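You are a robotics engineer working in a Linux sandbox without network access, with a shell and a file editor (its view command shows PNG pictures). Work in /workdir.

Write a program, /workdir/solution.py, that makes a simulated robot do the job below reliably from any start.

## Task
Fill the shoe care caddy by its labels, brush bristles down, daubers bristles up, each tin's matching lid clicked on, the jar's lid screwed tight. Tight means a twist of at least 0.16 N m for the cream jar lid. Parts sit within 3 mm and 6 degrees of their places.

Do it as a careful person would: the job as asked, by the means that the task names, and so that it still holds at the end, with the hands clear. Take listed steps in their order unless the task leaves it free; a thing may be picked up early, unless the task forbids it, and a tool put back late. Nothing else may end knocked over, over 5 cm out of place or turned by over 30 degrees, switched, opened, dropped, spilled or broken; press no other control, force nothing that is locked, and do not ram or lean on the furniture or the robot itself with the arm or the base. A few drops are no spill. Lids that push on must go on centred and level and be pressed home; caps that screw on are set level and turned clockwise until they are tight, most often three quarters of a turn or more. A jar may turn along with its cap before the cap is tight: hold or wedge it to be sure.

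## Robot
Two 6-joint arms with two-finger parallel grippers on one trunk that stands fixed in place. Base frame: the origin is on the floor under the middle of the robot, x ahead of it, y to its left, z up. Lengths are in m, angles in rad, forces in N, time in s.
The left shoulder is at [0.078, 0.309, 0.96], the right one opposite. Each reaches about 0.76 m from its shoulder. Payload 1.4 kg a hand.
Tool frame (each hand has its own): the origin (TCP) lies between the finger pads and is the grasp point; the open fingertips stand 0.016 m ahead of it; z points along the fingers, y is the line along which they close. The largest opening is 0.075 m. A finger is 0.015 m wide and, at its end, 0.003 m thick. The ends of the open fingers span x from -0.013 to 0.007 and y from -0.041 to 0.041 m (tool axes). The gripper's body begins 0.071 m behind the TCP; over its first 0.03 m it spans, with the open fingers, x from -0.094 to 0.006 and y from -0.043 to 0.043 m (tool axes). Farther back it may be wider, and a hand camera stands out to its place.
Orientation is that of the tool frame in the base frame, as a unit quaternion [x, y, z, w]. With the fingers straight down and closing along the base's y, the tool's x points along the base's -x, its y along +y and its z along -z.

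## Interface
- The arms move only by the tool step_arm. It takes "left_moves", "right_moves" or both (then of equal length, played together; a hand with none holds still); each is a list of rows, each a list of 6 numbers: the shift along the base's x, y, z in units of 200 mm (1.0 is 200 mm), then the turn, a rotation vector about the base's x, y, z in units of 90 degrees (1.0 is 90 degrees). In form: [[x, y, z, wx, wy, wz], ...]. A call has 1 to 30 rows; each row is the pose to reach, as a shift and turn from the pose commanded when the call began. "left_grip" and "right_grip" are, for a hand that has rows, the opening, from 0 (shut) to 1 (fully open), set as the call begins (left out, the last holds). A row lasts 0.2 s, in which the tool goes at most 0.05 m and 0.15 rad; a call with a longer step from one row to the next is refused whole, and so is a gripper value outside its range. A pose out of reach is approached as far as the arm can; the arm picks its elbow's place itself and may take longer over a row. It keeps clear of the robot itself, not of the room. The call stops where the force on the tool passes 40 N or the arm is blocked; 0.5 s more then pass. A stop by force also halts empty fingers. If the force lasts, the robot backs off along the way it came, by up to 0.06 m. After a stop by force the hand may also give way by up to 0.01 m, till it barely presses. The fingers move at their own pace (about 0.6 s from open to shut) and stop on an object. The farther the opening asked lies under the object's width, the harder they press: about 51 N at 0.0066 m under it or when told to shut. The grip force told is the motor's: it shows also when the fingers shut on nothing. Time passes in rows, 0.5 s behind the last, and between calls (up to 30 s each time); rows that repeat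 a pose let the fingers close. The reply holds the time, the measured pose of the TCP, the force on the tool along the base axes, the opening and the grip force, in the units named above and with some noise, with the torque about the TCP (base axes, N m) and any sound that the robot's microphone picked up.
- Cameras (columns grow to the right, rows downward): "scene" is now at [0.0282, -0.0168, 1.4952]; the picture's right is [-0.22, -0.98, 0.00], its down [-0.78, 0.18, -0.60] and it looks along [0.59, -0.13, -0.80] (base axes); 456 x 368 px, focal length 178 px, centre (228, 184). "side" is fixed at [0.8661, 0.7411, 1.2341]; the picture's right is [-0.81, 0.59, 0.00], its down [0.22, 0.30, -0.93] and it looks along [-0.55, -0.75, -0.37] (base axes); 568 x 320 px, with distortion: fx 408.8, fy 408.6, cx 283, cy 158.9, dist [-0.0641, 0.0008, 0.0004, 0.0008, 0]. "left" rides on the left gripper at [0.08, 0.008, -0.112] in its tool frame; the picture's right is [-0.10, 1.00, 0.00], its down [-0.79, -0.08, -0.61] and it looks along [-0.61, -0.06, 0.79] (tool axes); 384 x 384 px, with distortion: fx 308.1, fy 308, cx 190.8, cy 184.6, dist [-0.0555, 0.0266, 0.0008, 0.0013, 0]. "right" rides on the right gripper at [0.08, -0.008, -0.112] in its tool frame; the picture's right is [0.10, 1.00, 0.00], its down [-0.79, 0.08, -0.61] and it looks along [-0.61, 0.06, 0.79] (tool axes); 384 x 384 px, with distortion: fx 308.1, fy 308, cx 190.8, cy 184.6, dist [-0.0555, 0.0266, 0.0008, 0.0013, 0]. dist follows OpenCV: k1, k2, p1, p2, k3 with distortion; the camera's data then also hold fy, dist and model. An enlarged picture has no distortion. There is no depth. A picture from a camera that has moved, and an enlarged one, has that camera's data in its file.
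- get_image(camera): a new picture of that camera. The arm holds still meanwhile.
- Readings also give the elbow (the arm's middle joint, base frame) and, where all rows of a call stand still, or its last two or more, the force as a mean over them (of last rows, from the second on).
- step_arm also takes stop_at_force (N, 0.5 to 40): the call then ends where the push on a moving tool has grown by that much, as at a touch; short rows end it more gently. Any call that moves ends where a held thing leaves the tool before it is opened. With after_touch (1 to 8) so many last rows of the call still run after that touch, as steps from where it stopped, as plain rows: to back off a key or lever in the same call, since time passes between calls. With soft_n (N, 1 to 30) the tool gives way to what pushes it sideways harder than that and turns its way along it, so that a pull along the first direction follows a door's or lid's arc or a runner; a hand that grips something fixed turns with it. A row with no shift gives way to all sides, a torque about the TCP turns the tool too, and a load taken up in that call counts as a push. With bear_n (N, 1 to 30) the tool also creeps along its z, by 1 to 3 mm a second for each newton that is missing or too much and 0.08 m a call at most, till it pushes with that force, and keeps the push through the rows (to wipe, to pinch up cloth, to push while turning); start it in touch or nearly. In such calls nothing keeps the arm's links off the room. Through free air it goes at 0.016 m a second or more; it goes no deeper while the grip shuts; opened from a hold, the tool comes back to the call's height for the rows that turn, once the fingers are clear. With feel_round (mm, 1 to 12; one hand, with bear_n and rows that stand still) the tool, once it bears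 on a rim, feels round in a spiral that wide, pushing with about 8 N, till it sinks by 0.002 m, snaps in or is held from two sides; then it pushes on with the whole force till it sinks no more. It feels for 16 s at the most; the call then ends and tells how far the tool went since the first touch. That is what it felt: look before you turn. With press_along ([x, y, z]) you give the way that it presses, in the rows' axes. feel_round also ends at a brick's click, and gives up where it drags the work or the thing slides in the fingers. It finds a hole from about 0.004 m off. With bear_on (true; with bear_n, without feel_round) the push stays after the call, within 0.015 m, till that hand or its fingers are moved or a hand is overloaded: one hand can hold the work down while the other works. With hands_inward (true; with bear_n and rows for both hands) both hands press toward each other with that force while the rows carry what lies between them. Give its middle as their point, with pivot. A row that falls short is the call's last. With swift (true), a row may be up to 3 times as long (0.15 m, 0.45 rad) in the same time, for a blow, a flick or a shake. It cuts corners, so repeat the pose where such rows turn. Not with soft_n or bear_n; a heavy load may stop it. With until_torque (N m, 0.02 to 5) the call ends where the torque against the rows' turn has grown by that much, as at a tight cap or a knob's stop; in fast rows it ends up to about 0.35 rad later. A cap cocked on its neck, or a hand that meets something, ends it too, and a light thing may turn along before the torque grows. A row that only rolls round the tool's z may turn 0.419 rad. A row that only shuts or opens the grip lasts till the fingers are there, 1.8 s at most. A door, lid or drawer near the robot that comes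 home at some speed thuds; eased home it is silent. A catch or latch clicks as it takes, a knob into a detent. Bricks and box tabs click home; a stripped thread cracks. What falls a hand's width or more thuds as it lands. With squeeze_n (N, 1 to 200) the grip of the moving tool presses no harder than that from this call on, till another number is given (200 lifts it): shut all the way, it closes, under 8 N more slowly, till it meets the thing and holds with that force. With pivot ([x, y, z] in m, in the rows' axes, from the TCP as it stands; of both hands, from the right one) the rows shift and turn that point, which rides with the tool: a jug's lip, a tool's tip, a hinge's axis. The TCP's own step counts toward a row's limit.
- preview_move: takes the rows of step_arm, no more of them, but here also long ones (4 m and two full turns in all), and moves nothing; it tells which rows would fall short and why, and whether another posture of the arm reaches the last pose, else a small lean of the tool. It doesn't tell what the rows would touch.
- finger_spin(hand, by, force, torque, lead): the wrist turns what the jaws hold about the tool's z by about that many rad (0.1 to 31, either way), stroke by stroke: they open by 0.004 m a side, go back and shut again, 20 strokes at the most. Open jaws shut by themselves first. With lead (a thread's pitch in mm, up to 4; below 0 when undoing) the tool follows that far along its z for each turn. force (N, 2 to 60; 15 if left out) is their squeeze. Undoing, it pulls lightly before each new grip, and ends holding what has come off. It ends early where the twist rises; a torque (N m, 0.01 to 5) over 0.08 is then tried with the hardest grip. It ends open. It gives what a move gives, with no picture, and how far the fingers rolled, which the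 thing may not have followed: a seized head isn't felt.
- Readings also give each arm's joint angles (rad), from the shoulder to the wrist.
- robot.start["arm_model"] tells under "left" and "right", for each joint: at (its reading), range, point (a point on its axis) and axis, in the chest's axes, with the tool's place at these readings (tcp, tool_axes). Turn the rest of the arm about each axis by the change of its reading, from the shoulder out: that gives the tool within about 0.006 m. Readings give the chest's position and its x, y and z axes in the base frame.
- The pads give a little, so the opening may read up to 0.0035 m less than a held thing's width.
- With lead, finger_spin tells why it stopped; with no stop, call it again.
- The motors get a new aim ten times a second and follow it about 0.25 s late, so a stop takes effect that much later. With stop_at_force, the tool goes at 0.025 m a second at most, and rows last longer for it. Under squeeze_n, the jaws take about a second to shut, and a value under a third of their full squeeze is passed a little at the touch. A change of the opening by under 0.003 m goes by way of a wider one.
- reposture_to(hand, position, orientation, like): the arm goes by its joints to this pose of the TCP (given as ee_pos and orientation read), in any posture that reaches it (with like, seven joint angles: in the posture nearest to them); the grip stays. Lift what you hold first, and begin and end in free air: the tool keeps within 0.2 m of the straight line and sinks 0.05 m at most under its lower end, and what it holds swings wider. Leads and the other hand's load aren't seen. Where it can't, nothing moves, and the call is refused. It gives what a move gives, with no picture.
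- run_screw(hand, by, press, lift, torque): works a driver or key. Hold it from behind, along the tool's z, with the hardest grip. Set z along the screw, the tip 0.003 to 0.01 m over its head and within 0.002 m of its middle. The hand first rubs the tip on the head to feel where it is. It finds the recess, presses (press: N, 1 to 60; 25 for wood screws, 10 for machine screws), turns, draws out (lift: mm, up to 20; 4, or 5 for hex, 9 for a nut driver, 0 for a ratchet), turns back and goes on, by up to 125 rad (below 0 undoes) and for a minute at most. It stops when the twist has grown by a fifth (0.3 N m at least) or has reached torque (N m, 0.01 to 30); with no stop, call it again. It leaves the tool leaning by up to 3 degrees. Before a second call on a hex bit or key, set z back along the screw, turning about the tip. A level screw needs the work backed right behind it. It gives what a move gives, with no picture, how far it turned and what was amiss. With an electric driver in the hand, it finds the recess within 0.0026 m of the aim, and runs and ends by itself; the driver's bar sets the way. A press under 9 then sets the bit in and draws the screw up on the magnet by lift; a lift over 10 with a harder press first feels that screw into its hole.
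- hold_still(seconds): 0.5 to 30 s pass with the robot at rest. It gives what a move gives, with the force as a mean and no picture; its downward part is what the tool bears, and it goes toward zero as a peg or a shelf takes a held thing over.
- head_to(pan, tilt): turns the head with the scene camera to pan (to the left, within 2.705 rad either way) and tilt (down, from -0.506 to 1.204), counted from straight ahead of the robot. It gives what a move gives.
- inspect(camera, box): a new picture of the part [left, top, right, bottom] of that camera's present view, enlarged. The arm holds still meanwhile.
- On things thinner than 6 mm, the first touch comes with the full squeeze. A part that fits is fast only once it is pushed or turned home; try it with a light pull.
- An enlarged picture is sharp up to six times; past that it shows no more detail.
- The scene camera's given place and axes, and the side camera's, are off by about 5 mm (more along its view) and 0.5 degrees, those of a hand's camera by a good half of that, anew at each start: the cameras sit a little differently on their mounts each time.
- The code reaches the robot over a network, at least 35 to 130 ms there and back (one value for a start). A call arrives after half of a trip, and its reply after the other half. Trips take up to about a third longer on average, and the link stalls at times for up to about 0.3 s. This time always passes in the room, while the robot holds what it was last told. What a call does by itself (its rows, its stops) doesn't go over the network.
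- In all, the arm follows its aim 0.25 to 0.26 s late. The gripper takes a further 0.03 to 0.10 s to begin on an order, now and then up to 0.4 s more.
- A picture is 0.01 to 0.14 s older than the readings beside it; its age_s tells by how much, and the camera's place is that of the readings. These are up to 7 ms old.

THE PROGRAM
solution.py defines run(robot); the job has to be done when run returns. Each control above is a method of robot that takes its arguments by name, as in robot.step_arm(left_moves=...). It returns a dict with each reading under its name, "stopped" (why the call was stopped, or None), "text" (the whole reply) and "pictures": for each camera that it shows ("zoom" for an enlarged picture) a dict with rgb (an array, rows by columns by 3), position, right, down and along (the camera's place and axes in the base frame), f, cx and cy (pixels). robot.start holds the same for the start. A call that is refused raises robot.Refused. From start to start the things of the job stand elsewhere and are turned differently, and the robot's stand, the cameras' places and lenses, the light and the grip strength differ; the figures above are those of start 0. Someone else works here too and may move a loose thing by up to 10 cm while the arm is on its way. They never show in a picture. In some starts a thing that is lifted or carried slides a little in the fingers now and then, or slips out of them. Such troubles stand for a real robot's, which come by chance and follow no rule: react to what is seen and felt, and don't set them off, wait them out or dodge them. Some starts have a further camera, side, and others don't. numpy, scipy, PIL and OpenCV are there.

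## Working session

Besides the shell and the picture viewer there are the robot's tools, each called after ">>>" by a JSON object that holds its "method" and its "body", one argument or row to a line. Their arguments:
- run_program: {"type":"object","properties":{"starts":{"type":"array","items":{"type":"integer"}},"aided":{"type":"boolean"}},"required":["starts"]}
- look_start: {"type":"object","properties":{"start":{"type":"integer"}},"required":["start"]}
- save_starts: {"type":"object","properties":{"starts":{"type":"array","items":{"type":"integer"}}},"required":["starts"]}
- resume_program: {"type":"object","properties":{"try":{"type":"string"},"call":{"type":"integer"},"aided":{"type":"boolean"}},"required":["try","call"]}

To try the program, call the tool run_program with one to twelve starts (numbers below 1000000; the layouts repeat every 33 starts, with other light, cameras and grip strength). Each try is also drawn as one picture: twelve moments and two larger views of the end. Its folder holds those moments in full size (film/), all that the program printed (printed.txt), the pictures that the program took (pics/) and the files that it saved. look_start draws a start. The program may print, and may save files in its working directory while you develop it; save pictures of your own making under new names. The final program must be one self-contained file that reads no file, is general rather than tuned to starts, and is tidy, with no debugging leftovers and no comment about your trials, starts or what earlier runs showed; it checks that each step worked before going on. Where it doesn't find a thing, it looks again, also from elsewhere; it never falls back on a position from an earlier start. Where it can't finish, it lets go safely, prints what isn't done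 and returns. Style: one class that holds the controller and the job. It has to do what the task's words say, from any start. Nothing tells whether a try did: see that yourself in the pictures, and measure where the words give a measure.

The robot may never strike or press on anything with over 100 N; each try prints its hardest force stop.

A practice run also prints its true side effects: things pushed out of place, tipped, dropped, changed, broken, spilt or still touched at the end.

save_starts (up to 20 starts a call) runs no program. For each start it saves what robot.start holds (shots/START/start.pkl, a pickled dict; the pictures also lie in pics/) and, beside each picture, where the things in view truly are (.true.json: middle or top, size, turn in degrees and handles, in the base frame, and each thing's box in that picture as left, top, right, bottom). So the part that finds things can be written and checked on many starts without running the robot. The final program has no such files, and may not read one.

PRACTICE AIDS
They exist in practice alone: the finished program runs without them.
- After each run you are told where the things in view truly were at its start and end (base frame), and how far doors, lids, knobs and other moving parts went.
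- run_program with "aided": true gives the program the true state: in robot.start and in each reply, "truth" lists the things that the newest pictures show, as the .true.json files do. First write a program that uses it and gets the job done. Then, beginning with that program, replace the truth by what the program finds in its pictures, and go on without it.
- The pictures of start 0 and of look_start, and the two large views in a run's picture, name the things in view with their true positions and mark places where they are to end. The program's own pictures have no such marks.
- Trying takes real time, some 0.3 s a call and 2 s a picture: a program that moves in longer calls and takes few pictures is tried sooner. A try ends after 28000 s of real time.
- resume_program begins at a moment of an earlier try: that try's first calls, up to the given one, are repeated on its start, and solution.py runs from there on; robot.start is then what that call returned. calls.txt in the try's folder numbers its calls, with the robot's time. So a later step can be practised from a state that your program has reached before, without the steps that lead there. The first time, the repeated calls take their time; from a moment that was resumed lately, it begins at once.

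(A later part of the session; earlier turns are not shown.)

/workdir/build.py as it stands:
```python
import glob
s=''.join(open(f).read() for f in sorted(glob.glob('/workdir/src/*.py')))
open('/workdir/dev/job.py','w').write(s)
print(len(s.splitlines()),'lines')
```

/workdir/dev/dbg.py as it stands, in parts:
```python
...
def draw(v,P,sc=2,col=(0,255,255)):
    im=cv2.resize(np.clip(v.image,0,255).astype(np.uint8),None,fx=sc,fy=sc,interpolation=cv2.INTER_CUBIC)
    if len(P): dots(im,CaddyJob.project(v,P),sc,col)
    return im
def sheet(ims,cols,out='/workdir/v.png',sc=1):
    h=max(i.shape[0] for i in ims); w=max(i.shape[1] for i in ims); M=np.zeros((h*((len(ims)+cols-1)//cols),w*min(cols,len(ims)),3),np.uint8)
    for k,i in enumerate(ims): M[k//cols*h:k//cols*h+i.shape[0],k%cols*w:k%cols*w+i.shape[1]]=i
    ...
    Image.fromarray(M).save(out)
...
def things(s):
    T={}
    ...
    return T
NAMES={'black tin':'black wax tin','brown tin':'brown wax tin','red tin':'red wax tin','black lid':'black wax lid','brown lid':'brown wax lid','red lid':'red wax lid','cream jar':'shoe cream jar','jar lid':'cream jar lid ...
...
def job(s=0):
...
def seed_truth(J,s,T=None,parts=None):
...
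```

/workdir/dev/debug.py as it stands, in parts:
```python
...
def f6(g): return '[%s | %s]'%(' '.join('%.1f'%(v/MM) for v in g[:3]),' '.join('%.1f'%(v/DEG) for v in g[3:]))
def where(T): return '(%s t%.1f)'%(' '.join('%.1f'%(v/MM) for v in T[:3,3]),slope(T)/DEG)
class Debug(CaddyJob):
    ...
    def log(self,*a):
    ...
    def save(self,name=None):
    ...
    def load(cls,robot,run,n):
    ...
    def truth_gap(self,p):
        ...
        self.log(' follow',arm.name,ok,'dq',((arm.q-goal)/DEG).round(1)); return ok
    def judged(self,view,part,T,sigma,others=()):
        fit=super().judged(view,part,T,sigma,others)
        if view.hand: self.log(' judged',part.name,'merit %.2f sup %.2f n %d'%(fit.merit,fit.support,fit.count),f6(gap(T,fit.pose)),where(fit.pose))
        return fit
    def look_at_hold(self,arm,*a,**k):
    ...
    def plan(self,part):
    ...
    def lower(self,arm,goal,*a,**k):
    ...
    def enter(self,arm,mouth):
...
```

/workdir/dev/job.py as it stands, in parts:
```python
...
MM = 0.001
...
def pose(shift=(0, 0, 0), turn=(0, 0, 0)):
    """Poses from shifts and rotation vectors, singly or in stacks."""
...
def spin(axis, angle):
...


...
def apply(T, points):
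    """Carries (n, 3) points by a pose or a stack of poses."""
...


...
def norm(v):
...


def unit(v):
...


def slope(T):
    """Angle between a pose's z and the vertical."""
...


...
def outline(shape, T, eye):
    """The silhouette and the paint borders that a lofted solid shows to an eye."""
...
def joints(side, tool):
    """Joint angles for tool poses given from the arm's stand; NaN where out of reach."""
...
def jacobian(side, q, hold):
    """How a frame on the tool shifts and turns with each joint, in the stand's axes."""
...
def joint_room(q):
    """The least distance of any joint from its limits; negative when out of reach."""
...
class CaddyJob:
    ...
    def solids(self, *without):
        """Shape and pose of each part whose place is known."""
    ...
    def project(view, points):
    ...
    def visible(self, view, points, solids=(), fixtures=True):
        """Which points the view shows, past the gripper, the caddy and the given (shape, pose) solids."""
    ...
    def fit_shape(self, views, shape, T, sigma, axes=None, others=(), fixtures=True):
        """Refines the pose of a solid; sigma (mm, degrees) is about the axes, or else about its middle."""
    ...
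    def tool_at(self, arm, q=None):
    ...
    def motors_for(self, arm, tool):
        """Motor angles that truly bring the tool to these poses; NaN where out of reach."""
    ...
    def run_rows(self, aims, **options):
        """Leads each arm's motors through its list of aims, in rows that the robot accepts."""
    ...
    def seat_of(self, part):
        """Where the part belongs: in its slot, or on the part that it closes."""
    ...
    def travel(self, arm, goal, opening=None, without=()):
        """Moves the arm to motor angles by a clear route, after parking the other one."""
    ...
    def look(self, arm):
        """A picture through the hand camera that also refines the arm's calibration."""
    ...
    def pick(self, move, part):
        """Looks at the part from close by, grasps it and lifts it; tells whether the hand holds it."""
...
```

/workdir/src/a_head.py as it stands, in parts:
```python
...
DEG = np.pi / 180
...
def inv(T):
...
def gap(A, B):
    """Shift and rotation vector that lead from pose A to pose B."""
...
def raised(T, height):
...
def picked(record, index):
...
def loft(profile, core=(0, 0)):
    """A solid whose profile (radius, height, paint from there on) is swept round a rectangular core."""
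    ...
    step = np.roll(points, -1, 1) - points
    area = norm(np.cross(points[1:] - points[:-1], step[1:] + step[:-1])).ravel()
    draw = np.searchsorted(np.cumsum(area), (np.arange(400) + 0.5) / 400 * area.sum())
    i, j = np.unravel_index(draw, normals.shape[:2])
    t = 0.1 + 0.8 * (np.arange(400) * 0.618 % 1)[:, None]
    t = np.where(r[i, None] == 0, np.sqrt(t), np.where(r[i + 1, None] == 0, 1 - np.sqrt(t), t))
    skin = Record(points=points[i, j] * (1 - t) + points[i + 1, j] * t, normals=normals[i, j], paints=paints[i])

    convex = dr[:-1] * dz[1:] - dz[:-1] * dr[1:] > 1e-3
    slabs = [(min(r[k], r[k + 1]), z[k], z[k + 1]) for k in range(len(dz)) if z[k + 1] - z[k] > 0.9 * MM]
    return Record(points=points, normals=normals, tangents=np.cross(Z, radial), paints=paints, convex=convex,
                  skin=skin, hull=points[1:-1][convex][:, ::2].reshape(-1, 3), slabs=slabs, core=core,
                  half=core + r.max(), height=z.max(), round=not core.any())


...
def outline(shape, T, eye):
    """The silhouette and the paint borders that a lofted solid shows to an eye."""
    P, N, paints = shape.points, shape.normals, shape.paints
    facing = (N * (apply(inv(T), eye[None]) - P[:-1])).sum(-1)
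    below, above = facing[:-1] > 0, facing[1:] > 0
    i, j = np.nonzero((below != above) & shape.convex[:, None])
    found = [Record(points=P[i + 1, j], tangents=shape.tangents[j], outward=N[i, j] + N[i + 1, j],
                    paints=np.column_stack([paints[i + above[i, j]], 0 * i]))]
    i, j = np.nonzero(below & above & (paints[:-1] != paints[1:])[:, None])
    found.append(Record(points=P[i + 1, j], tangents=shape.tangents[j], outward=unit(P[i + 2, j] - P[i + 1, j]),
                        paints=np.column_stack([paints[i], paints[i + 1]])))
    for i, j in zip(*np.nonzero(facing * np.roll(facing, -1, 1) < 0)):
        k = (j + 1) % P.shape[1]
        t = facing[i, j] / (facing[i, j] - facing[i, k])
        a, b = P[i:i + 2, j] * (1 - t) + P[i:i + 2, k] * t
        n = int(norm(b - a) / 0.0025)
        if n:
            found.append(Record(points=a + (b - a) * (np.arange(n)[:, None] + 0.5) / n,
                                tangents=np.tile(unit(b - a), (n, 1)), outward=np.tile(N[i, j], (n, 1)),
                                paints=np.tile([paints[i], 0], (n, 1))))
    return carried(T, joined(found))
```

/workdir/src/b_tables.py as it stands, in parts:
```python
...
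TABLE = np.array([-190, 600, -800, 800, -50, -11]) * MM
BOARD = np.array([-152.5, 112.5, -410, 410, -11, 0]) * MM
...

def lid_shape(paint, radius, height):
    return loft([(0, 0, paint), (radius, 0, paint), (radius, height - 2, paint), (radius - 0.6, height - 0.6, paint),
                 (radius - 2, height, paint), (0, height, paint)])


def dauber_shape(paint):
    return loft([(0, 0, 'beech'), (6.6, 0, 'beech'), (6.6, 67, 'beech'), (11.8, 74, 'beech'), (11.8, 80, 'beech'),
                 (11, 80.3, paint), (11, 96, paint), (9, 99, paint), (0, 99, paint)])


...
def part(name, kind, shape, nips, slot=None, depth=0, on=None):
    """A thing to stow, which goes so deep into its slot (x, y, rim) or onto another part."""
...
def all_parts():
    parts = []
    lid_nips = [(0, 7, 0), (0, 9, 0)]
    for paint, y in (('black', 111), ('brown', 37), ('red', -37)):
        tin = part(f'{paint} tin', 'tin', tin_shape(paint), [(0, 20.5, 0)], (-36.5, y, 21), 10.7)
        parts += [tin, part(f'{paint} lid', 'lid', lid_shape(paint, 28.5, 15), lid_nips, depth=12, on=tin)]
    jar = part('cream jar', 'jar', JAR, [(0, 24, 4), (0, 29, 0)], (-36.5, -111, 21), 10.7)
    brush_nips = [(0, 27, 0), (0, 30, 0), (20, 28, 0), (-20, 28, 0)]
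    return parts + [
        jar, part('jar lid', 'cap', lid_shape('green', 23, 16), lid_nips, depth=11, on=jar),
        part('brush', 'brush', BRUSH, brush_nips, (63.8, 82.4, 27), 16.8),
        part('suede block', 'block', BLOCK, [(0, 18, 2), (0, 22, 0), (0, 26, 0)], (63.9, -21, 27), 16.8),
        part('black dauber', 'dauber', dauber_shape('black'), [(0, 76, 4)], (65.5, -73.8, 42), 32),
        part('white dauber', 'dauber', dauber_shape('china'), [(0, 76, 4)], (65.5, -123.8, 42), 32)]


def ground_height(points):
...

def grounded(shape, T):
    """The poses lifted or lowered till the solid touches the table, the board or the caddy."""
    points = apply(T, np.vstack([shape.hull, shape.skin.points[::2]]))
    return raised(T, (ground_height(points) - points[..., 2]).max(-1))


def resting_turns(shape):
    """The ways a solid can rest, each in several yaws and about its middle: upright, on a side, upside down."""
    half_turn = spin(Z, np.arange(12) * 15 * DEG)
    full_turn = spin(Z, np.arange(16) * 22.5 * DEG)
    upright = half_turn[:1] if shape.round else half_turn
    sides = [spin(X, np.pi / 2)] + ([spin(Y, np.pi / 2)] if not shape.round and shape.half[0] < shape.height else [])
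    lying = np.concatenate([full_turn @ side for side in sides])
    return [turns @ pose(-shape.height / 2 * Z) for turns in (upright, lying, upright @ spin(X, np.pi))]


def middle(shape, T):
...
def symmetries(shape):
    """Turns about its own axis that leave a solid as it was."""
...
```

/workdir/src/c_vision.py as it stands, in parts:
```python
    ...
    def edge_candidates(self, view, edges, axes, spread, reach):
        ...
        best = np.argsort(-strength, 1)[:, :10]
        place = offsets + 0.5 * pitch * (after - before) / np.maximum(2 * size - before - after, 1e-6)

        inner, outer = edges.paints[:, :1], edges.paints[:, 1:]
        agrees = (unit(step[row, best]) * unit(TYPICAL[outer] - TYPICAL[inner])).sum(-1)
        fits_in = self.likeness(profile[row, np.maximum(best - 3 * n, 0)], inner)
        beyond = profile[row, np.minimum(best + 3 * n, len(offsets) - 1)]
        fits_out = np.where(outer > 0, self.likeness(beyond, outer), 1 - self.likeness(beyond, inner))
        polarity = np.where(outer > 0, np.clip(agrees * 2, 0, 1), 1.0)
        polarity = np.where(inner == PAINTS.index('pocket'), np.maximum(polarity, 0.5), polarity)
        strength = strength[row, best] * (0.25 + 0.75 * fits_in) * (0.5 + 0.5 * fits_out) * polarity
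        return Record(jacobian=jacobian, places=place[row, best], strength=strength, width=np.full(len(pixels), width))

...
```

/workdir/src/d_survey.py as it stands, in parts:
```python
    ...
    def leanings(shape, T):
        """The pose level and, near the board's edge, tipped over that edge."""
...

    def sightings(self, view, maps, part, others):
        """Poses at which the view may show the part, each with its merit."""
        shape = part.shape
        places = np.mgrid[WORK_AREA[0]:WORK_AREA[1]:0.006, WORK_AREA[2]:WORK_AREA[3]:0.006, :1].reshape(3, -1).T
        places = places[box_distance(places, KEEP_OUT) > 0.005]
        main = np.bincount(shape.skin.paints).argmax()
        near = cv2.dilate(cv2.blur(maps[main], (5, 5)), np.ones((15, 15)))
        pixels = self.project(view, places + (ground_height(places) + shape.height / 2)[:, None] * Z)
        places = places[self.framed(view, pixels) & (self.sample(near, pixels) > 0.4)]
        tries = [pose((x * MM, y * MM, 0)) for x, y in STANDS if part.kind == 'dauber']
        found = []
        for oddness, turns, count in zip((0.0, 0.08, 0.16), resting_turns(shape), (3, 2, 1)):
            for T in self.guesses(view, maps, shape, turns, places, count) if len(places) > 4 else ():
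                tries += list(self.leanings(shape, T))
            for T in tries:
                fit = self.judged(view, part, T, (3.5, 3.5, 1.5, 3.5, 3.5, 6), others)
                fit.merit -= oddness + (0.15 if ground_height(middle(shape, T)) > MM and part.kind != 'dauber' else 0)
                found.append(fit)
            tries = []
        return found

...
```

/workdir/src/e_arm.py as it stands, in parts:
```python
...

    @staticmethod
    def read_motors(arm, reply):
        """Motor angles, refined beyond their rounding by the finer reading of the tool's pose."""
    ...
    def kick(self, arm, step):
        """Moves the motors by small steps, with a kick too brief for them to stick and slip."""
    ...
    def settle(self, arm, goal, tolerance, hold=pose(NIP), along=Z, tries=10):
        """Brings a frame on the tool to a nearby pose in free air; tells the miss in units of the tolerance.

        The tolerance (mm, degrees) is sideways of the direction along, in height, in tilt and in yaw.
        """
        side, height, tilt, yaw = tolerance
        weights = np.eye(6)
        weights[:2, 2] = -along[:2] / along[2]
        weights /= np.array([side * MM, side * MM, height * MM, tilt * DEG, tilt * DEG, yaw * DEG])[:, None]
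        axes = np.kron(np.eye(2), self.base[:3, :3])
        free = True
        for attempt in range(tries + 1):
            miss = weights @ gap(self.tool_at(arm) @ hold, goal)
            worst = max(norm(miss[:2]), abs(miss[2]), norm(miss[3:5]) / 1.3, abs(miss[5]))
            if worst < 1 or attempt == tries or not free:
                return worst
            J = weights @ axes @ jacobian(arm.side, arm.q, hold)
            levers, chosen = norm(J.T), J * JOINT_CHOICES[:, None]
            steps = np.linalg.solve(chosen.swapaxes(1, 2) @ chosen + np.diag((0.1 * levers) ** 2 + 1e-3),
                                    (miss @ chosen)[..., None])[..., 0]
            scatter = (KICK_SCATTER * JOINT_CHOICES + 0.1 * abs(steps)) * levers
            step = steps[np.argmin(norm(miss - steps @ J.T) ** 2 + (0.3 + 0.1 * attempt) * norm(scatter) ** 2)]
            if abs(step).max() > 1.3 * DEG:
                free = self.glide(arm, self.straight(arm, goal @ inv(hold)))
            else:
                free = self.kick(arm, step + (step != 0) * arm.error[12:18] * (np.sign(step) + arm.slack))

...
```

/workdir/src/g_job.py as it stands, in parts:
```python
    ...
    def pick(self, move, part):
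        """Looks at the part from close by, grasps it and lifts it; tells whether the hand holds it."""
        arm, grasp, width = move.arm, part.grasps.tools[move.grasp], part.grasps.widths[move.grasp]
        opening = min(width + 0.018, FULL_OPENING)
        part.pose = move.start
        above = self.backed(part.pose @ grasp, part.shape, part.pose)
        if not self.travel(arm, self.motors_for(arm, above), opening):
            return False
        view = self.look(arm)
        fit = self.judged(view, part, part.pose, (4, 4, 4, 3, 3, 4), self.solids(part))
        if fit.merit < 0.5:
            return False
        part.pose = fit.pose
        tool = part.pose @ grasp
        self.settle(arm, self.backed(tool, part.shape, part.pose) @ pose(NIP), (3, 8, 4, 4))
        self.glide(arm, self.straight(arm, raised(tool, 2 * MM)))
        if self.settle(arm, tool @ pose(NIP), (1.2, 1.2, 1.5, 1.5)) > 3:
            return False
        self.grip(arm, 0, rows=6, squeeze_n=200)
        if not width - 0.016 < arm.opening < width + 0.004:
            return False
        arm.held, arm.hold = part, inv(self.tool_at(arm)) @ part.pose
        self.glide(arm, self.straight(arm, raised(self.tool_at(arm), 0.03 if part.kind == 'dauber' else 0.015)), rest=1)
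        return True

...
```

View /workdir/v.png

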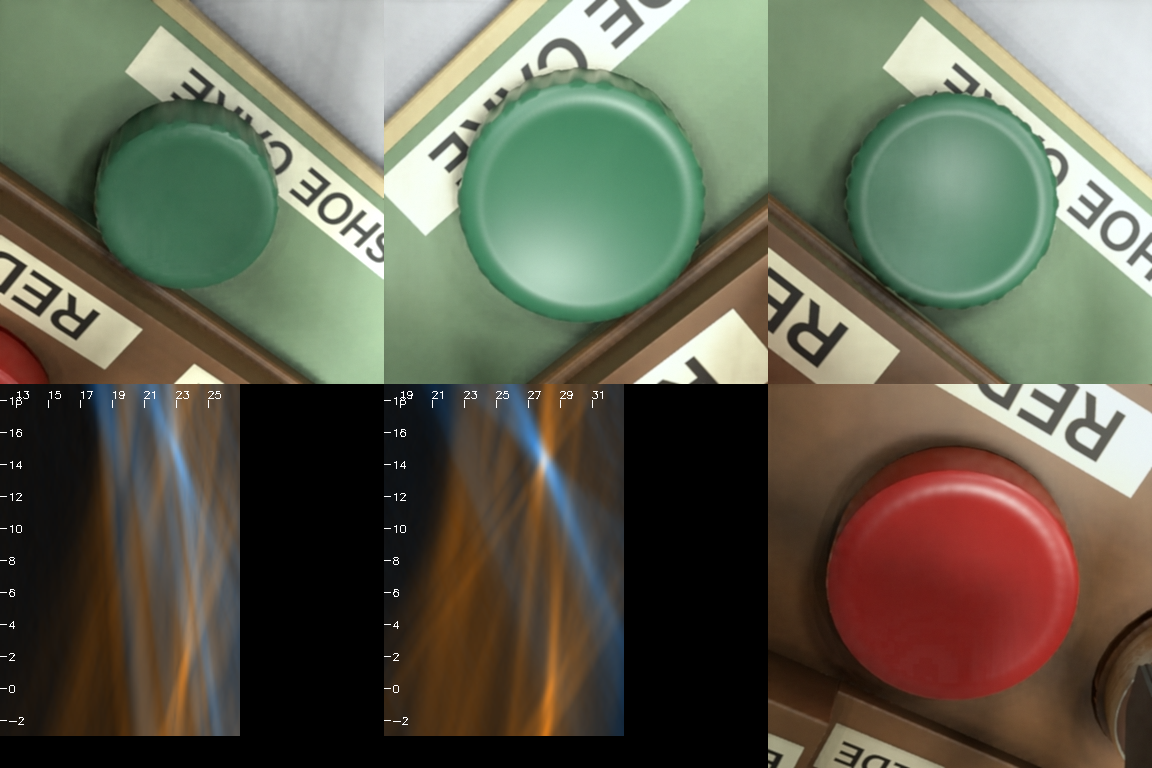

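```bash
cd /workdir && cat > dev/ed.py <<'EOF'
def sub(f,a,b,n=1):
    f=f if '/' in f else '/workdir/src/'+f
    s=open(f).read(); assert s.count(a)>=1,(f,a); open(f,'w').write(s.replace(a,b) if n==0 else s.replace(a,b,n))
def cut(f,a,b,new):
    """replace from the start of a up to (not including) b"""
    f=f if '/' in f else '/workdir/src/'+f
    s=open(f).read(); i=s.index(a); j=s.index(b,i) if b else len(s); open(f,'w').write(s[:i]+new+s[j:])
EOF
PYTHONPATH=dev python - <<'EOF'
from ed import *
cut('b_tables.py','def lid_shape','def dauber_shape','''def lid_shape(paint, radius, height):
    return loft([(0, 0, paint), (radius, 0, paint), (radius - 0.4, height - 0.8, paint), (0, height, paint)])


''')
sub('b_tables.py',"lid_shape(paint, 28.5, 15), lid_nips, depth=12","lid_shape(paint, 28.4, 15), lid_nips, depth=11.7")
sub('b_tables.py',"lid_shape('green', 23, 16)","lid_shape('green', 23.3, 16)")
sub('a_head.py',"""    convex = dr[:-1] * dz[1:] - dz[:-1] * dr[1:] > 1e-3
""","""    bend = dr[:-1] * dz[1:] - dz[:-1] * dr[1:]
    convex, marked = bend > 1e-3, (bend > 0.95) | (paints[:-1] != paints[1:])
""")
sub('a_head.py',"convex=convex,\n                  skin=skin,","convex=convex,\n                  marked=marked, skin=skin,")
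sub('a_head.py',"below & above & (paints[:-1] != paints[1:])[:, None]","below & above & shape.marked[:, None]")
sub('a_head.py',"The silhouette and the paint borders","The silhouette, the creases and the paint borders")
sub('c_vision.py',"polarity = np.where(outer > 0, np.clip","polarity = np.where((outer > 0) & (outer != inner), np.clip")
EOF
python build.py
cat > solution.py <<'EOF'
import sys; sys.path.insert(0,'/workdir/dev')
from debug import *
K=np.array([80,80,80,40,40,40.])
def run(robot):
    J=Debug.load(robot,'024_start3',355)
    P={p.name:p for p in J.parts}; p=P['jar lid']; arm=J.arms[1]
    p.grasps=picked(p.grasps,abs(np.degrees(np.arctan2(-p.grasps.tools[:,2,0],-p.grasps.tools[:,2,2]))+10)<1)
    m=J.plan(p); J.log(J.pick(m,p))
    seat=J.seat_of(p)
    opts=raised(seat@symmetries(p.shape),.03)@inv(arm.hold); Q=J.motors_for(arm,opts); J.log((Q/DEG).round())
    k=np.argmin(np.where(joint_room(Q)>.1,Q[:,5],9)); goal=seat@symmetries(p.shape)[k]
    J.travel(arm,J.motors_for(arm,raised(goal,.06)@inv(arm.hold)))
    J.look_at_hold(arm)
    v=J.look(arm); f=J.judged(v,p.on,p.on.pose,(1,1,.3,.3,.3,1),J.solids(p.on)); J.log(J.truth_gap(p.on))
    J.enter(arm,raised(goal,p.depth)); J.save()
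    def report(tag):
        aim=joints(arm.side,inv(arm.stand)@arm.aim); Jc=jacobian(arm.side,arm.q,np.eye(4))
        J.log(tag,'lag',(aim-arm.q)/DEG,'tau',Jc.T@np.r_[arm.force,arm.moment],'F',arm.force,arm.moment,f6(gap(goal,J.tool_at(arm)@arm.hold)),J.reply.get('heard'))
    report('entered')
    J.lower(arm,goal,0); report('lowered')
    for F in (5,10,20,5):
        Jc=jacobian(arm.side,arm.q,arm.hold)
        J.run_rows([(arm,[arm.q+Jc.T@[0,0,-F,0,0,0]/K]*4)]); report('F%d'%F)
    J.look_at_hold(arm)
    J.save()
EOF
```

```text
1347 lines
```

>>> {"method": "resume_program", "body": {
  "try": "024_start3",
  "call": 355,
  "aided": true
}}

```text
start 3: the program crashed; ended at 604 s after 16 calls; force stops 0; side effects: none; picture: runs/025_start3/film.png
truly, at the start (base frame, m): black wax tin middle [0.316, 0.099, 0.775], turned -11.0 degrees; brown wax tin middle [0.364, 0.274, 0.771], turned 45.0 degrees; red wax tin middle [0.426, 0.119, 0.775], turned 89.0 degrees; shoe cream jar middle [0.448, 0.233, 0.787], turned -59.0 degrees; horsehair brush middle [0.438, -0.499, 0.779], turned -72.0 degrees; suede block middle [0.255, -0.542, 0.778], turned 139.0 degrees; black dauber middle [0.395, 0.04, 0.811], turned -90.0 degrees; white dauber middle [0.282, 0.033, 0.811], turned 179.0 degrees; black wax lid middle [0.445, -0.385, 0.769], turned -90.0 degrees; brown wax lid middle [0.219, -0.32, 0.765], turned -163.0 degrees; red wax lid middle [0.345, -0.496, 0.769], turned 35.0 degrees; cream jar lid middle [0.241, 0.271, 0.764], turned -61.0 degrees; shoe care caddy middle [0.385, -0.15, 0.782], turned -90.0 degrees; shoe care work board middle [0.365, -0.15, 0.768], turned -90.0 degrees; loose side post middle [0.661, -0.105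, 0.926], turned -112.0 degrees; lower side post middle [0.641, -0.2, 0.832], turned -88.0 degrees
truly, at the end (base frame, m): black wax tin middle [0.349, -0.039, 0.785], turned -14.0 degrees; brown wax tin middle [0.349, -0.112, 0.785], turned -96.0 degrees; shoe cream jar middle [0.349, -0.262, 0.797], turned -105.0 degrees; horsehair brush middle [0.447, -0.069, 0.789], turned 90.0 degrees; suede block middle [0.449, -0.172, 0.788], turned -90.0 degrees; black dauber middle [0.395, 0.04, 0.811], turned -90.0 degrees; white dauber middle [0.282, 0.033, 0.811], turned 179.0 degrees; black wax lid middle [0.445, -0.385, 0.769], turned -90.0 degrees; brown wax lid middle [0.219, -0.32, 0.765], turned -163.0 degrees; red wax lid middle [0.349, -0.187, 0.794], turned 89.0 degrees; cream jar lid middle [0.267, -0.169, 0.769], turned 59.0 degrees; shoe care caddy middle [0.385, -0.15, 0.782], turned -90.0 degrees; shoe care work board middle [0.365, -0.15, 0.768], turned -90.0 degrees; lower side post middle [0.641, -0.2, 0.832], turned -88.0 degrees; loose side post middle [0.661, -0.105, 0.926], turned -112.0 degrees; loose side post middle [0.687, -0.117, 0.919], turned 68.0 degrees
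Traceback (most recent call last):
  File "solution.py", line 13, in run
    J.look_at_hold(arm)
    ~~~~~~~~~~~~~~^^^^^
  File "/workdir/dev/debug.py", line 63, in look_at_hold
    h=arm.hold; fit=super().look_at_hold(arm,*a,**k)
                    ~~~~~~~~~~~~~~~~~~~~^^^^^^^^^^^^
  File "/workdir/dev/job.py", line 1291, in look_at_hold
    fit = self.fit_shape([view], part.shape, tool @ arm.hold, sigma, tool @ pose(NIP), self.solids(part))
                                 ^^^^^^^^^^
AttributeError: 'NoneType' object has no attribute 'shape'
```

```bash
cd /workdir && grep -v -e follow -e ' cal ' runs/025*/log.txt | cut -c1-260
```

```text
 355  581.8 PLAN jar lid rH0.6@-10 0.0s
 357  584.9  judged jar lid merit 1.44 sup 0.61 n 91 [2.0 -0.5 -1.6 | -2.2 1.3 0.0] (-117.9 -19.3 -1.2 t2.4)
 368  596.9  settle 3.1 in 10 miss [-1.6 -0.3 3.7 | -0.5 1.6 0.1]
 368  596.9 False
 368  596.9 [[  18.   11.  120.   47.   91.  -73.]
 [  18.    9.  124.   46.   91.  -88.]
 [  18.    5.  127.   44.   91. -103.]
 [  17.    3.  130.   44.   91. -119.]
 [  15.    0.  133.   43.   90. -136.]
 [  12.   -2.  135.   42.   89. -154.]
 [   9.   -3.  136.   42.   89. -172.]
 [   6.   -3.  136.   42.   88.  170.]
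 [   2.   -2.  135.   43.   87.  151.]
 [  -0.    0.  133.   43.   86.  134.]
 [  -2.    3.  130.   44.   86.  117.]
 [  -3.    6.  127.   45.   86.  101.]
 [  -3.    9.  123.   46.   86.   86.]
 [  -3.   12.  120.   47.   86.   71.]
 [  -2.   14.  117.   49.   86.   57.]
 [  -0.   17.  114.   50.   87.   44.]
 [   2.   18.  111.   51.   87.   31.]
 [   4.   20.  110.   51.   88.   18.]
 [   6.   20.  109.   52.   88.    5.]
 [   9.   20.  109.   52.   89.   -7.]
 [  11.   20.  110.   51.   90.  -20.]
 [  13.   18.  111.   51.   90.  -33.]
 [  15.   16.  114.   49.   90.  -46.]
 [  17.   14.  117.   48.   91.  -59.]]
```

```bash
cd /workdir && cat runs/025*/kicks.txt; grep -e follow -e ' cal ' runs/025*/log.txt | cut -c1-150; ls runs/025*/film | head -20; python dev/show.py 025 65 -s
```

```text
359 r J2 0.68/0.01 J4 -0.97/-0.13 J6 -0.15/-0.30 sag [0.04 0.2  0.17]
360 r J2 0.62/0.11 J3 0.00/-0.11 J4 -0.90/0.07 J5 0.07/0.04 J6 0.25/0.10 sag [-0.05  0.2   0.26]
361 r J2 0.58/0.10 J3 0.00/-0.13 J4 -0.84/0.18 J5 0.13/-0.02 J6 0.18/-0.01 sag [-0.13  0.09  0.34]
362 r J2 0.60/0.03 J4 -0.87/0.06 J5 0.15/0.04 J6 0.17/0.12 sag [-0.23  0.09  0.43]
363 r J2 0.61/0.00 J4 -0.89/-0.00 J5 0.10/0.00 sag [-0.32  0.09  0.52]
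364 r J2 0.62/0.00 J4 -0.87/0.03 J5 0.08/0.04 J6 0.11/0.07 sag [-0.42  0.09  0.62]
365 r J1 0.00/-0.12 J2 0.62/0.39 J3 0.00/-0.47 J4 -0.90/0.43 J5 0.00/-0.08 J6 0.00/-0.13 sag [-0.47 -0.29  0.7 ]
366 r J2 0.63/0.27 J3 0.00/-0.31 J4 -0.82/0.43 J5 0.00/-0.20 J6 0.00/-0.21 sag [-0.56 -0.54  0.79]
367 r J2 0.63/0.04 J4 -0.92/0.07 J5 0.18/0.03 J6 0.20/0.30 sag [-0.64 -0.54  0.83]
368 r J2 0.58/0.01 J4 -0.99/-0.03 J5 0.15/-0.02 J6 -0.16/-0.07 sag [-0.74 -0.54  0.83]
 356  584.9  follow right True dq [-0.1 -0.1  0.1 -0.2  0.1 -0.1]
 357  584.9  cal right v65 sup 0.75 n 130 jump [1.3 0.4 -0.0 | 0.1 0.1 -0.0] sd [0.2 0.2 0.2 | 0.1 0.2 0.1]
 370  604.2  follow right True dq [-0.   0.6  0.8 -1.3  0.3  0.4]
 371  604.2  cal right v66 sup 0.71 n 254 jump [0.4 -0.6 0.6 | 0.1 0.0 -0.2] sd [0.2 0.2 0.3 | 0.1 0.1 0.0]
00_491s.png
01_491s.png
02_523s.png
03_523s.png
04_523s.png
05_552s.png
06_552s.png
07_582s.png
08_582s.png
09_582s.png
10_604s.png
11_604s.png
```

View /workdir/v.png

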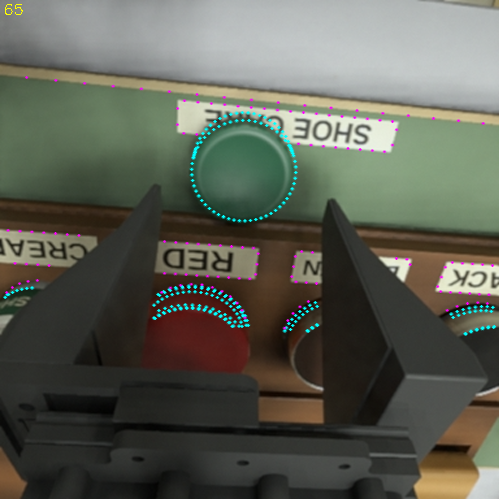

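```bash
cd /workdir && PYTHONPATH=dev python - <<'EOF'
from ed import *
sub('b_tables.py',"lid_nips = [(0, 7, 0), (0, 9, 0)]","lid_nips = [(0, 9.5, 0), (0, 11, 0)]")
cut('b_tables.py','def grounded','def resting_turns','''def levelled(shape, T):
    """The pose turned about the solid's middle till the face that is most nearly down lies level."""
    up = T[2, :3]
    faces = [Z * np.sign(up[2])] + ([unit(up * (1, 1, 0))] if shape.round else [X * np.sign(up[0]), Y * np.sign(up[1])])
    face = T[:3, :3] @ max(faces, key=lambda face: face @ up)
    centre = middle(shape, T)
    return pose(centre, unit(np.cross(face, Z)) * np.arccos(min(face[2], 1))) @ pose(-centre) @ T


def restings(shape, T):
    """How a solid may rest near this pose: flat on what is under its middle, or tipped over the board's edge."""
    centre, level = middle(shape, T), levelled(shape, T)
    sagging = spin(np.cross(Z, level[:3, 2]), np.arange(-6, 7) * DEG * (abs(level[2, 2]) < 0.5))
    flat = pose(centre) @ sagging @ pose(-centre) @ level
    flat = raised(flat, ground_height(centre) - apply(flat, shape.hull)[..., 2].min(1))
    found = [flat[middle(shape, flat)[:, 2].argmin()]]
    points = np.vstack([shape.hull, shape.skin.points])
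    over = np.maximum(BOARD[0:4:2] - centre[:2], centre[:2] - BOARD[1:4:2])
    ways = [np.sign(centre[k]) * (X, Y)[k] for k in (0, 1) if -0.008 < over[k] < 0.065]
    for way in ways + [unit(sum(ways))] * (len(ways) // 2):
        tipped = pose(centre, np.arange(3, 36)[:, None] * DEG * np.cross(Z, way)) @ pose(-centre) @ level
        spots = apply(tipped, points)
        on_table = TABLE[5] - spots[..., 2].min(1)
        propped = (ground_height(spots) - spots[..., 2]).max(1) - on_table > 0.2 * MM
        if propped[0] and not propped.all():
            found.append(raised(tipped, on_table)[propped.argmin()])
    return found


''')
cut('d_survey.py','    @staticmethod\n    def leanings','    def judged','')
sub('d_survey.py',"tries += list(self.leanings(shape, T))","tries += restings(shape, T)")
sub('d_survey.py',"    def sightings","""    def located(self, view, part, T, spread, others=()):
        \"\"\"The best fit of a part that rests within some millimetres of this pose.\"\"\"
        fits = []
        for start in restings(part.shape, T):
            near = self.fit_shape([view], part.shape, start, (spread, spread, 1, 1.5, 1.5, 2 * spread), others=others)
            start = min(restings(part.shape, near.pose), key=lambda rest: norm(gap(rest, near.pose)))
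            loose = 1.0 if norm(gap(start, levelled(part.shape, start))) > 2 * DEG else 0.25
            fits.append(self.judged(view, part, start, (1, 1, 1.2 * loose, 2.5 * loose, 2.5 * loose, 2), others))
        fits.append(self.judged(view, part, T, (spread, spread, spread, 4, 4, 2 * spread), others))
        fits[-1].merit -= 0.1
        return max(fits, key=lambda fit: fit.merit)

    def sightings""")
sub('e_arm.py',"""        free = True
        for attempt""","""        free, learnt = True, (arm.kick.copy(), arm.sag.copy())
        for attempt""")
sub('e_arm.py',"""or not free:
                return worst""","""or not free:
                if worst > 2:
                    arm.kick, arm.sag = learnt
                return worst""")
sub('g_job.py',"""        fit = self.judged(view, part, part.pose, (4, 4, 4, 3, 3, 4), self.solids(part))""","""        fit = self.located(view, part, part.pose, 4, self.solids(part))""")
sub('dev/debug.py',"""    def judged(self,view,part,T,sigma,others=()):
        fit=super().judged(view,part,T,sigma,others)
        if view.hand: self.log(' judged',""","""    def located(self,view,part,T,sigma,others=()):
        fit=super().located(view,part,T,sigma,others)
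        if view.hand: self.log(' located',""")
EOF
python build.py
```

```text
1371 lines
```

>>> {"method": "resume_program", "body": {
  "try": "024_start3",
  "call": 355,
  "aided": true
}}

```text
start 3: the program crashed; ended at 585 s after 2 calls; force stops 0; side effects: none; picture: runs/026_start3/film.png
truly, at the start (base frame, m): black wax tin middle [0.316, 0.099, 0.775], turned -11.0 degrees; brown wax tin middle [0.364, 0.274, 0.771], turned 45.0 degrees; red wax tin middle [0.426, 0.119, 0.775], turned 89.0 degrees; shoe cream jar middle [0.448, 0.233, 0.787], turned -59.0 degrees; horsehair brush middle [0.438, -0.499, 0.779], turned -72.0 degrees; suede block middle [0.255, -0.542, 0.778], turned 139.0 degrees; black dauber middle [0.395, 0.04, 0.811], turned -90.0 degrees; white dauber middle [0.282, 0.033, 0.811], turned 179.0 degrees; black wax lid middle [0.445, -0.385, 0.769], turned -90.0 degrees; brown wax lid middle [0.219, -0.32, 0.765], turned -163.0 degrees; red wax lid middle [0.345, -0.496, 0.769], turned 35.0 degrees; cream jar lid middle [0.241, 0.271, 0.764], turned -61.0 degrees; shoe care caddy middle [0.385, -0.15, 0.782], turned -90.0 degrees; shoe care work board middle [0.365, -0.15, 0.768], turned -90.0 degrees; loose side post middle [0.661, -0.105, 0.926], turned -112.0 degrees; lower side post middle [0.641, -0.2, 0.832], turned -88.0 degrees
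truly, at the end (base frame, m): black wax tin middle [0.349, -0.039, 0.785], turned -14.0 degrees; brown wax tin middle [0.349, -0.112, 0.785], turned -96.0 degrees; red wax tin middle [0.349, -0.187, 0.785], turned 59.0 degrees; shoe cream jar middle [0.349, -0.262, 0.797], turned -105.0 degrees; horsehair brush middle [0.447, -0.069, 0.789], turned 90.0 degrees; suede block middle [0.449, -0.172, 0.788], turned -90.0 degrees; black dauber middle [0.395, 0.04, 0.811], turned -90.0 degrees; white dauber middle [0.282, 0.033, 0.811], turned 179.0 degrees; black wax lid middle [0.445, -0.385, 0.769], turned -90.0 degrees; brown wax lid middle [0.219, -0.32, 0.765], turned -163.0 degrees; red wax lid middle [0.349, -0.187, 0.794], turned 89.0 degrees; cream jar lid middle [0.267, -0.169, 0.769], turned 59.0 degrees; shoe care work board middle [0.365, -0.15, 0.768], turned -90.0 degrees; shoe care caddy middle [0.385, -0.15, 0.782], turned -90.0 degrees; lower side post middle [0.641, -0.2, 0.832], turned -88.0 degrees; loose side post middle [0.661, -0.105, 0.926], turned -112.0 degrees
Traceback (most recent call last):
  File "solution.py", line 8, in run
    m=J.plan(p); J.log(J.pick(m,p))
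                       ~~~~~~^^^^^
  File "/workdir/dev/job.py", line 1294, in pick
    fit = self.located(view, part, part.pose, 4, self.solids(part))
  File "/workdir/dev/debug.py", line 59, in located
    fit=super().located(view,part,T,sigma,others)
  File "/workdir/dev/job.py", line 772, in located
    for start in restings(part.shape, T):
                 ~~~~~~~~^^^^^^^^^^^^^^^
  File "/workdir/dev/job.py", line 429, in restings
    for way in ways + [unit(sum(ways))] * (len(ways) // 2):
                       ~~~~^^^^^^^^^^^
  File "/workdir/dev/job.py", line 77, in unit
    return v / (norm(v)[..., None] + 1e-12)
                ~~~~^^^
  File "/workdir/dev/job.py", line 73, in norm
    return np.linalg.norm(v, axis=-1)
           ~~~~~~~~~~~~~~^^^^^^^^^^^^
numpy.exceptions.AxisError: axis -1 is out of bounds for array of dimension 0
```

```bash
cd /workdir && grep -v -e follow -e ' cal ' -e '^ \[' runs/026*/log.txt | cut -c1-260
```

```text
 355  581.8 PLAN jar lid rH0.3@-10 0.0s
```

```bash
cd /workdir && PYTHONPATH=dev python - <<'EOF'
from ed import *
sub('b_tables.py',"for way in ways + [unit(sum(ways))] * (len(ways) // 2):","for way in ways + [unit(sum(ways))] if len(ways) == 2 else ways:")
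EOF
python build.py && cat > dev/t9.py <<'EOF'
from dbg import *
for s in range(0,33,3):
    J=job(s); seed_truth(J,s); T=things(s); o=''
    for p in J.parts:
        t=T[NAMES[p.name]]
        if t['tilt']>3:
            R=restings(p.shape,p.pose); o+=f" {p.name} true t{t['tilt']} z{(t['centre'][2]-.761)*1000:.0f}: "+','.join('t%.0f z%.1f'%(slope(r)/DEG,middle(p.shape,r)[2]*1000) for r in R)+';'
    print(s,o)
EOF
cd dev && python t9.py
```

```text
1371 lines
0  brown tin true t14 z8: t0 z2.5,t14 z7.8; brown lid true t17 z5: t0 z-3.5,t17 z4.5; jar lid true t19 z4: t0 z8.0,t24 z5.8;
3  brown tin true t18 z10: t0 z2.5,t19 z9.5; brown lid true t16 z4: t0 z-3.5,t16 z4.0; jar lid true t17 z3: t0 z-3.0,t20 z4.5;
6  black tin true t23 z11: t0 z2.5,t22 z10.5; brown lid true t20 z6: t0 z-3.5,t20 z5.8;
9  jar lid true t16 z3: t0 z-3.0,t16 z3.1;
12  brown lid true t23 z7: t0 z-3.5,t22 z6.6; jar lid true t15 z3: t0 z-3.0,t19 z4.1,t21 z4.8,t17 z3.5;
15  brown lid true t19 z5: t0 z-3.5,t19 z5.3; cream jar true t90 z11: t90 z11.5;
18  cream jar true t90 z11: t90 z11.5; suede block true t90 z2: t90 z2.0;
21  brown lid true t22 z7: t0 z-3.5,t21 z6.1; red lid true t16 z4: t0 z-3.5,t16 z4.0; jar lid true t15 z3: t0 z-3.0,t26 z6.4,t16 z3.1,t16 z3.1; suede block true t90 z2: t90 z2.0;
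24  brown lid true t18 z5: t0 z-3.5,t18 z4.9; cream jar true t90 z11: t90 z11.5; jar lid true t17 z4: t0 z-3.0,t24 z5.8;
27  brown lid true t18 z5: t0 z-3.5,t17 z4.5;
30  brown lid true t21 z6: t0 z-3.5,t21 z6.2; suede block true t26 z13: t0 z6.0,t24 z12.7;
```

>>> {"method": "resume_program", "body": {
  "try": "024_start3",
  "call": 355,
  "aided": true
}}

```text
start 3: the program ran to its end; ended at 624 s after 34 calls; force stops 0; side effects: cream lid is still touched; picture: runs/027_start3/film.png
truly, at the start (base frame, m): black wax tin middle [0.316, 0.099, 0.775], turned -11.0 degrees; brown wax tin middle [0.364, 0.274, 0.771], turned 45.0 degrees; red wax tin middle [0.426, 0.119, 0.775], turned 89.0 degrees; shoe cream jar middle [0.448, 0.233, 0.787], turned -59.0 degrees; horsehair brush middle [0.438, -0.499, 0.779], turned -72.0 degrees; suede block middle [0.255, -0.542, 0.778], turned 139.0 degrees; black dauber middle [0.395, 0.04, 0.811], turned -90.0 degrees; white dauber middle [0.282, 0.033, 0.811], turned 179.0 degrees; black wax lid middle [0.445, -0.385, 0.769], turned -90.0 degrees; brown wax lid middle [0.219, -0.32, 0.765], turned -163.0 degrees; red wax lid middle [0.345, -0.496, 0.769], turned 35.0 degrees; cream jar lid middle [0.241, 0.271, 0.764], turned -61.0 degrees; shoe care caddy middle [0.385, -0.15, 0.782], turned -90.0 degrees; shoe care work board middle [0.365, -0.15, 0.768], turned -90.0 degrees; loose side post middle [0.661, -0.105, 0.926], turned -112.0 degrees; lower side post middle [0.641, -0.2, 0.832], turned -88.0 degrees
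truly, at the end (base frame, m): black wax tin middle [0.349, -0.039, 0.785], turned -14.0 degrees; brown wax tin middle [0.349, -0.112, 0.785], turned -96.0 degrees; shoe cream jar middle [0.349, -0.262, 0.798], turned -106.0 degrees; horsehair brush middle [0.447, -0.069, 0.789], turned 90.0 degrees; suede block middle [0.449, -0.172, 0.788], turned -90.0 degrees; black dauber middle [0.395, 0.04, 0.811], turned -90.0 degrees; white dauber middle [0.282, 0.033, 0.811], turned 179.0 degrees; black wax lid middle [0.445, -0.385, 0.769], turned -90.0 degrees; brown wax lid middle [0.219, -0.32, 0.765], turned -163.0 degrees; red wax lid middle [0.349, -0.187, 0.794], turned 89.0 degrees; cream jar lid middle [0.35, -0.265, 0.824], turned 177.0 degrees; shoe care caddy middle [0.385, -0.15, 0.782], turned -90.0 degrees; shoe care work board middle [0.365, -0.15, 0.768], turned -90.0 degrees; lower side post middle [0.641, -0.2, 0.832], turned -88.0 degrees; loose side post middle [0.661, -0.105, 0.926], turned -112.0 degrees; loose side post middle [0.687, -0.117, 0.919], turned 68.0 degrees
```

```bash
cd /workdir && grep -v -e follow -e ' cal ' -e '^ \[' runs/027*/log.txt | cut -c1-260
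```

```text
 355  581.8 PLAN jar lid rH0.3@-10 0.0s
 357  584.9  located jar lid merit 1.45 sup 0.62 n 90 [2.0 -0.4 -1.1 | -1.3 0.9 0.0] (-117.9 -19.2 -0.6 t1.4)
 368  596.8  settle 1.9 in 10 miss [-0.5 0.3 2.2 | -0.2 0.8 0.2]
 369  598.8  grip 0.0 -> 45.0 49.7
 370  600.1 True
 370  600.1 [[  22.   15.  118.   50.   98.  -69.]
 373  606.7  hold jar lid sup 0.57 n 74 change [-0.5 1.3 0.2 | -2.6 6.4 -0.5] (-39.9 -111.9 106.7 t7.1) true [ -39. -112.  115.] t2 y178.0 est-true [-0.9  1.1 -0.4]
 374  606.7 true [ -36. -112.   36.] t0 y-105.0 est-true [-0.5  1.   0.3]
 378  612.4  settle 0.8 in 4 miss [-0.3 -0.5 -1.1 | 0.3 -0.3 -0.9]
 379  612.4  hold jar lid sup 0.54 n 71 change [-0.9 0.2 0.8 | -0.2 -0.3 -0.0] (-35.4 -110.1 64.9 t0.5) true [ -34. -112.   74.] t8 y177.0 est-true [-1.4  1.9 -1.1]
 379  612.4  settle 1.3 in 0 miss [-0.4 0.3 -1.9 | 0.5 -0.1 -0.9]
 382  615.5  settle 0.8 in 3 miss [-0.1 0.3 -0.3 | 0.6 -0.3 -0.9]
 383  617.3  enter True [-1.0 -0.4 -6.5 | -0.1 1.3 -1.5] F [0.  0.2 0.9]
 383  617.3 CHECKPOINT 383 
 383  617.3 entered lag [0.06 0.32 0.15 0.17 0.04 0.02] tau [ 0.02 -0.25 -0.23 -0.04  0.06  0.03] F [0.  0.2 0.9] [-0.04 -0.01 -0.04] [-1.0 -0.4 4.5 | -0.1 1.3 -1.5] None
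 384  618.8  lower stopped 2.8 above (-36.5 -111.9 54.1 t0.2) F [-1.2  0.5  5.6] [-0.04  0.08  0.  ]
 384  618.8 lowered lag [ 0.07  1.06  0.34 -1.1   0.03 -0.28] tau [ 0.19 -1.29 -0.86  0.14  0.16  0.01] F [-1.2  0.5  5.6] [-0.04  0.08  0.  ] [-0.0 -0.9 2.8 | -0.0 -0.2 -1.9] None
 385  620.2 F5 lag [-0.02  1.45  1.   -0.34 -0.26  0.  ] tau [ 0.11 -1.14 -0.77  0.13  0.15  0.06] F [-1.   0.4  5. ] [-0.03  0.09 -0.05] [-0.4 -1.2 2.5 | -0.1 -0.1 -2.0] None
 386  621.6 F10 lag [-0.23  2.16  1.78  0.03 -1.21  0.07] tau [ 0.42 -2.56 -1.94  0.08  0.34 -0.03] F [-1.5  1.2 10.7] [-0.09  0.14  0.01] [-0.6 -2.7 1.6 | -0.8 -0.1 -1.9] None
 387  623.0 F20 lag [-0.8   4.05  3.1   0.87 -2.32  0.05] tau [ 1.1  -5.64 -5.21 -0.67  0.6  -0.14] F [-0.2  3.9 21.7] [-0.09  0.21 -0.03] [-1.6 -2.7 -0.4 | -1.8 -0.3 -1.2] None
 388  624.4 F5 lag [-0.11  1.58  1.25 -0.5  -0.69  0.15] tau [ 0.49 -2.52 -1.75  0.15  0.24  0.01] F [-2.2  1.4 10.6] [0.  0.1 0. ] [0.1 -3.2 1.3 | -2.2 -0.6 -1.1] None
 389  624.4  hold jar lid sup 0.54 n 73 change [0.6 -0.3 -0.5 | 0.3 0.4 0.0] (-35.8 -113.6 54.1 t2.6) true [ -35. -115.   63.] t5 y177.0 est-true [-1.   1.8 -0.9]
 389  624.4 CHECKPOINT 389 
```

```bash
cd /workdir && head -14 runs/027*/kicks.txt; ls runs/027*/views; cat > dev/t10.py <<'EOF'
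from dbg import *
run=glob.glob('/workdir/runs/'+sys.argv[1]+'*')[0]; name=sys.argv[2]; J=job(0); p={q.name:q for q in J.parts}[name]; ims=[]
for k in map(int,sys.argv[3:]):
    d=pickle.load(open(f'{run}/views/{k:03d}.pkl','rb')); v=d['view']; v.image=v.image.astype(np.float32); T=d['poses'][name]
    E=outline(p.shape,T,v.camera[:3,3]); P=E.points[J.visible(v,E.points,[(p.shape,T)])]; u=J.project(v,middle(p.shape,T))*3
    x0,y0=np.clip(u-250,0,1152-500).astype(int)
    ims+=[draw(v,[],3)[y0:y0+500,x0:x0+500],draw(v,P,3)[y0:y0+500,x0:x0+500]]
sheet(ims,2)
EOF
cd dev; python t10.py 027 'jar lid' 66 68
```

```text
359 r J2 0.51/0.15 J4 -0.58/-0.25 J5 -0.09/-0.14 J6 -0.25/-0.48 sag [0.05 0.2  0.16]
360 r J2 0.34/0.02 J4 -0.36/0.03 J5 0.14/0.03 J6 0.30/0.26 sag [-0.04  0.2   0.26]
361 r J2 0.33/0.01 J4 -0.35/0.02 J5 0.16/-0.00 sag [-0.13  0.2   0.35]
362 r J2 0.33/-0.01 J4 -0.37/0.01 J5 0.15/0.07 J6 0.13/0.08 sag [-0.22  0.2   0.45]
363 r J2 0.34/0.01 J4 -0.37/-0.04 J5 0.10/0.01 sag [-0.31  0.2   0.53]
364 r J1 0.00/-0.09 J2 0.32/0.10 J3 0.00/-0.12 J4 -0.35/0.13 J5 0.07/-0.03 J6 0.00/-0.10 sag [-0.37  0.2   0.62]
365 r J2 0.33/0.27 J3 0.00/-0.40 J4 -0.35/0.48 J5 0.06/-0.05 J6 0.13/-0.00 sag [-0.38 -0.12  0.7 ]
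366 r J2 0.41/0.10 J3 0.00/-0.14 J4 -0.38/0.25 J5 0.06/-0.02 sag [-0.46 -0.24  0.78]
367 r J1 0.00/0.10 J2 0.44/0.14 J3 0.00/-0.15 J4 -0.48/0.18 J5 0.00/-0.08 J6 -0.12/-0.28 sag [-0.53 -0.36  0.83]
368 r J2 0.41/0.02 J4 -0.50/-0.01 J5 0.16/0.01 J6 0.26/0.19 sag [-0.62 -0.36  0.83]
377 r J1 0.00/0.18 J2 -0.52/-0.23 J5 -0.32/-0.09 J6 1.24/1.74 sag [-0.55 -0.36  0.83]
378 r J2 -0.32/-0.32 J3 0.00/0.21 J4 0.00/-0.30 J5 -0.12/-0.02 J6 -0.76/-0.66 sag [-0.55 -0.19  0.59]
380 r J2 -0.33/-0.30 J4 0.26/0.20 J5 0.19/0.63 J6 -0.56/-0.45 sag [-0.55 -0.19  0.58]
381 r J5 -0.48/-0.30 J6 0.66/1.08 sag [-0.55 -0.19  0.58]
065.pkl
066.pkl
067.pkl
068.pkl
069.pkl
```

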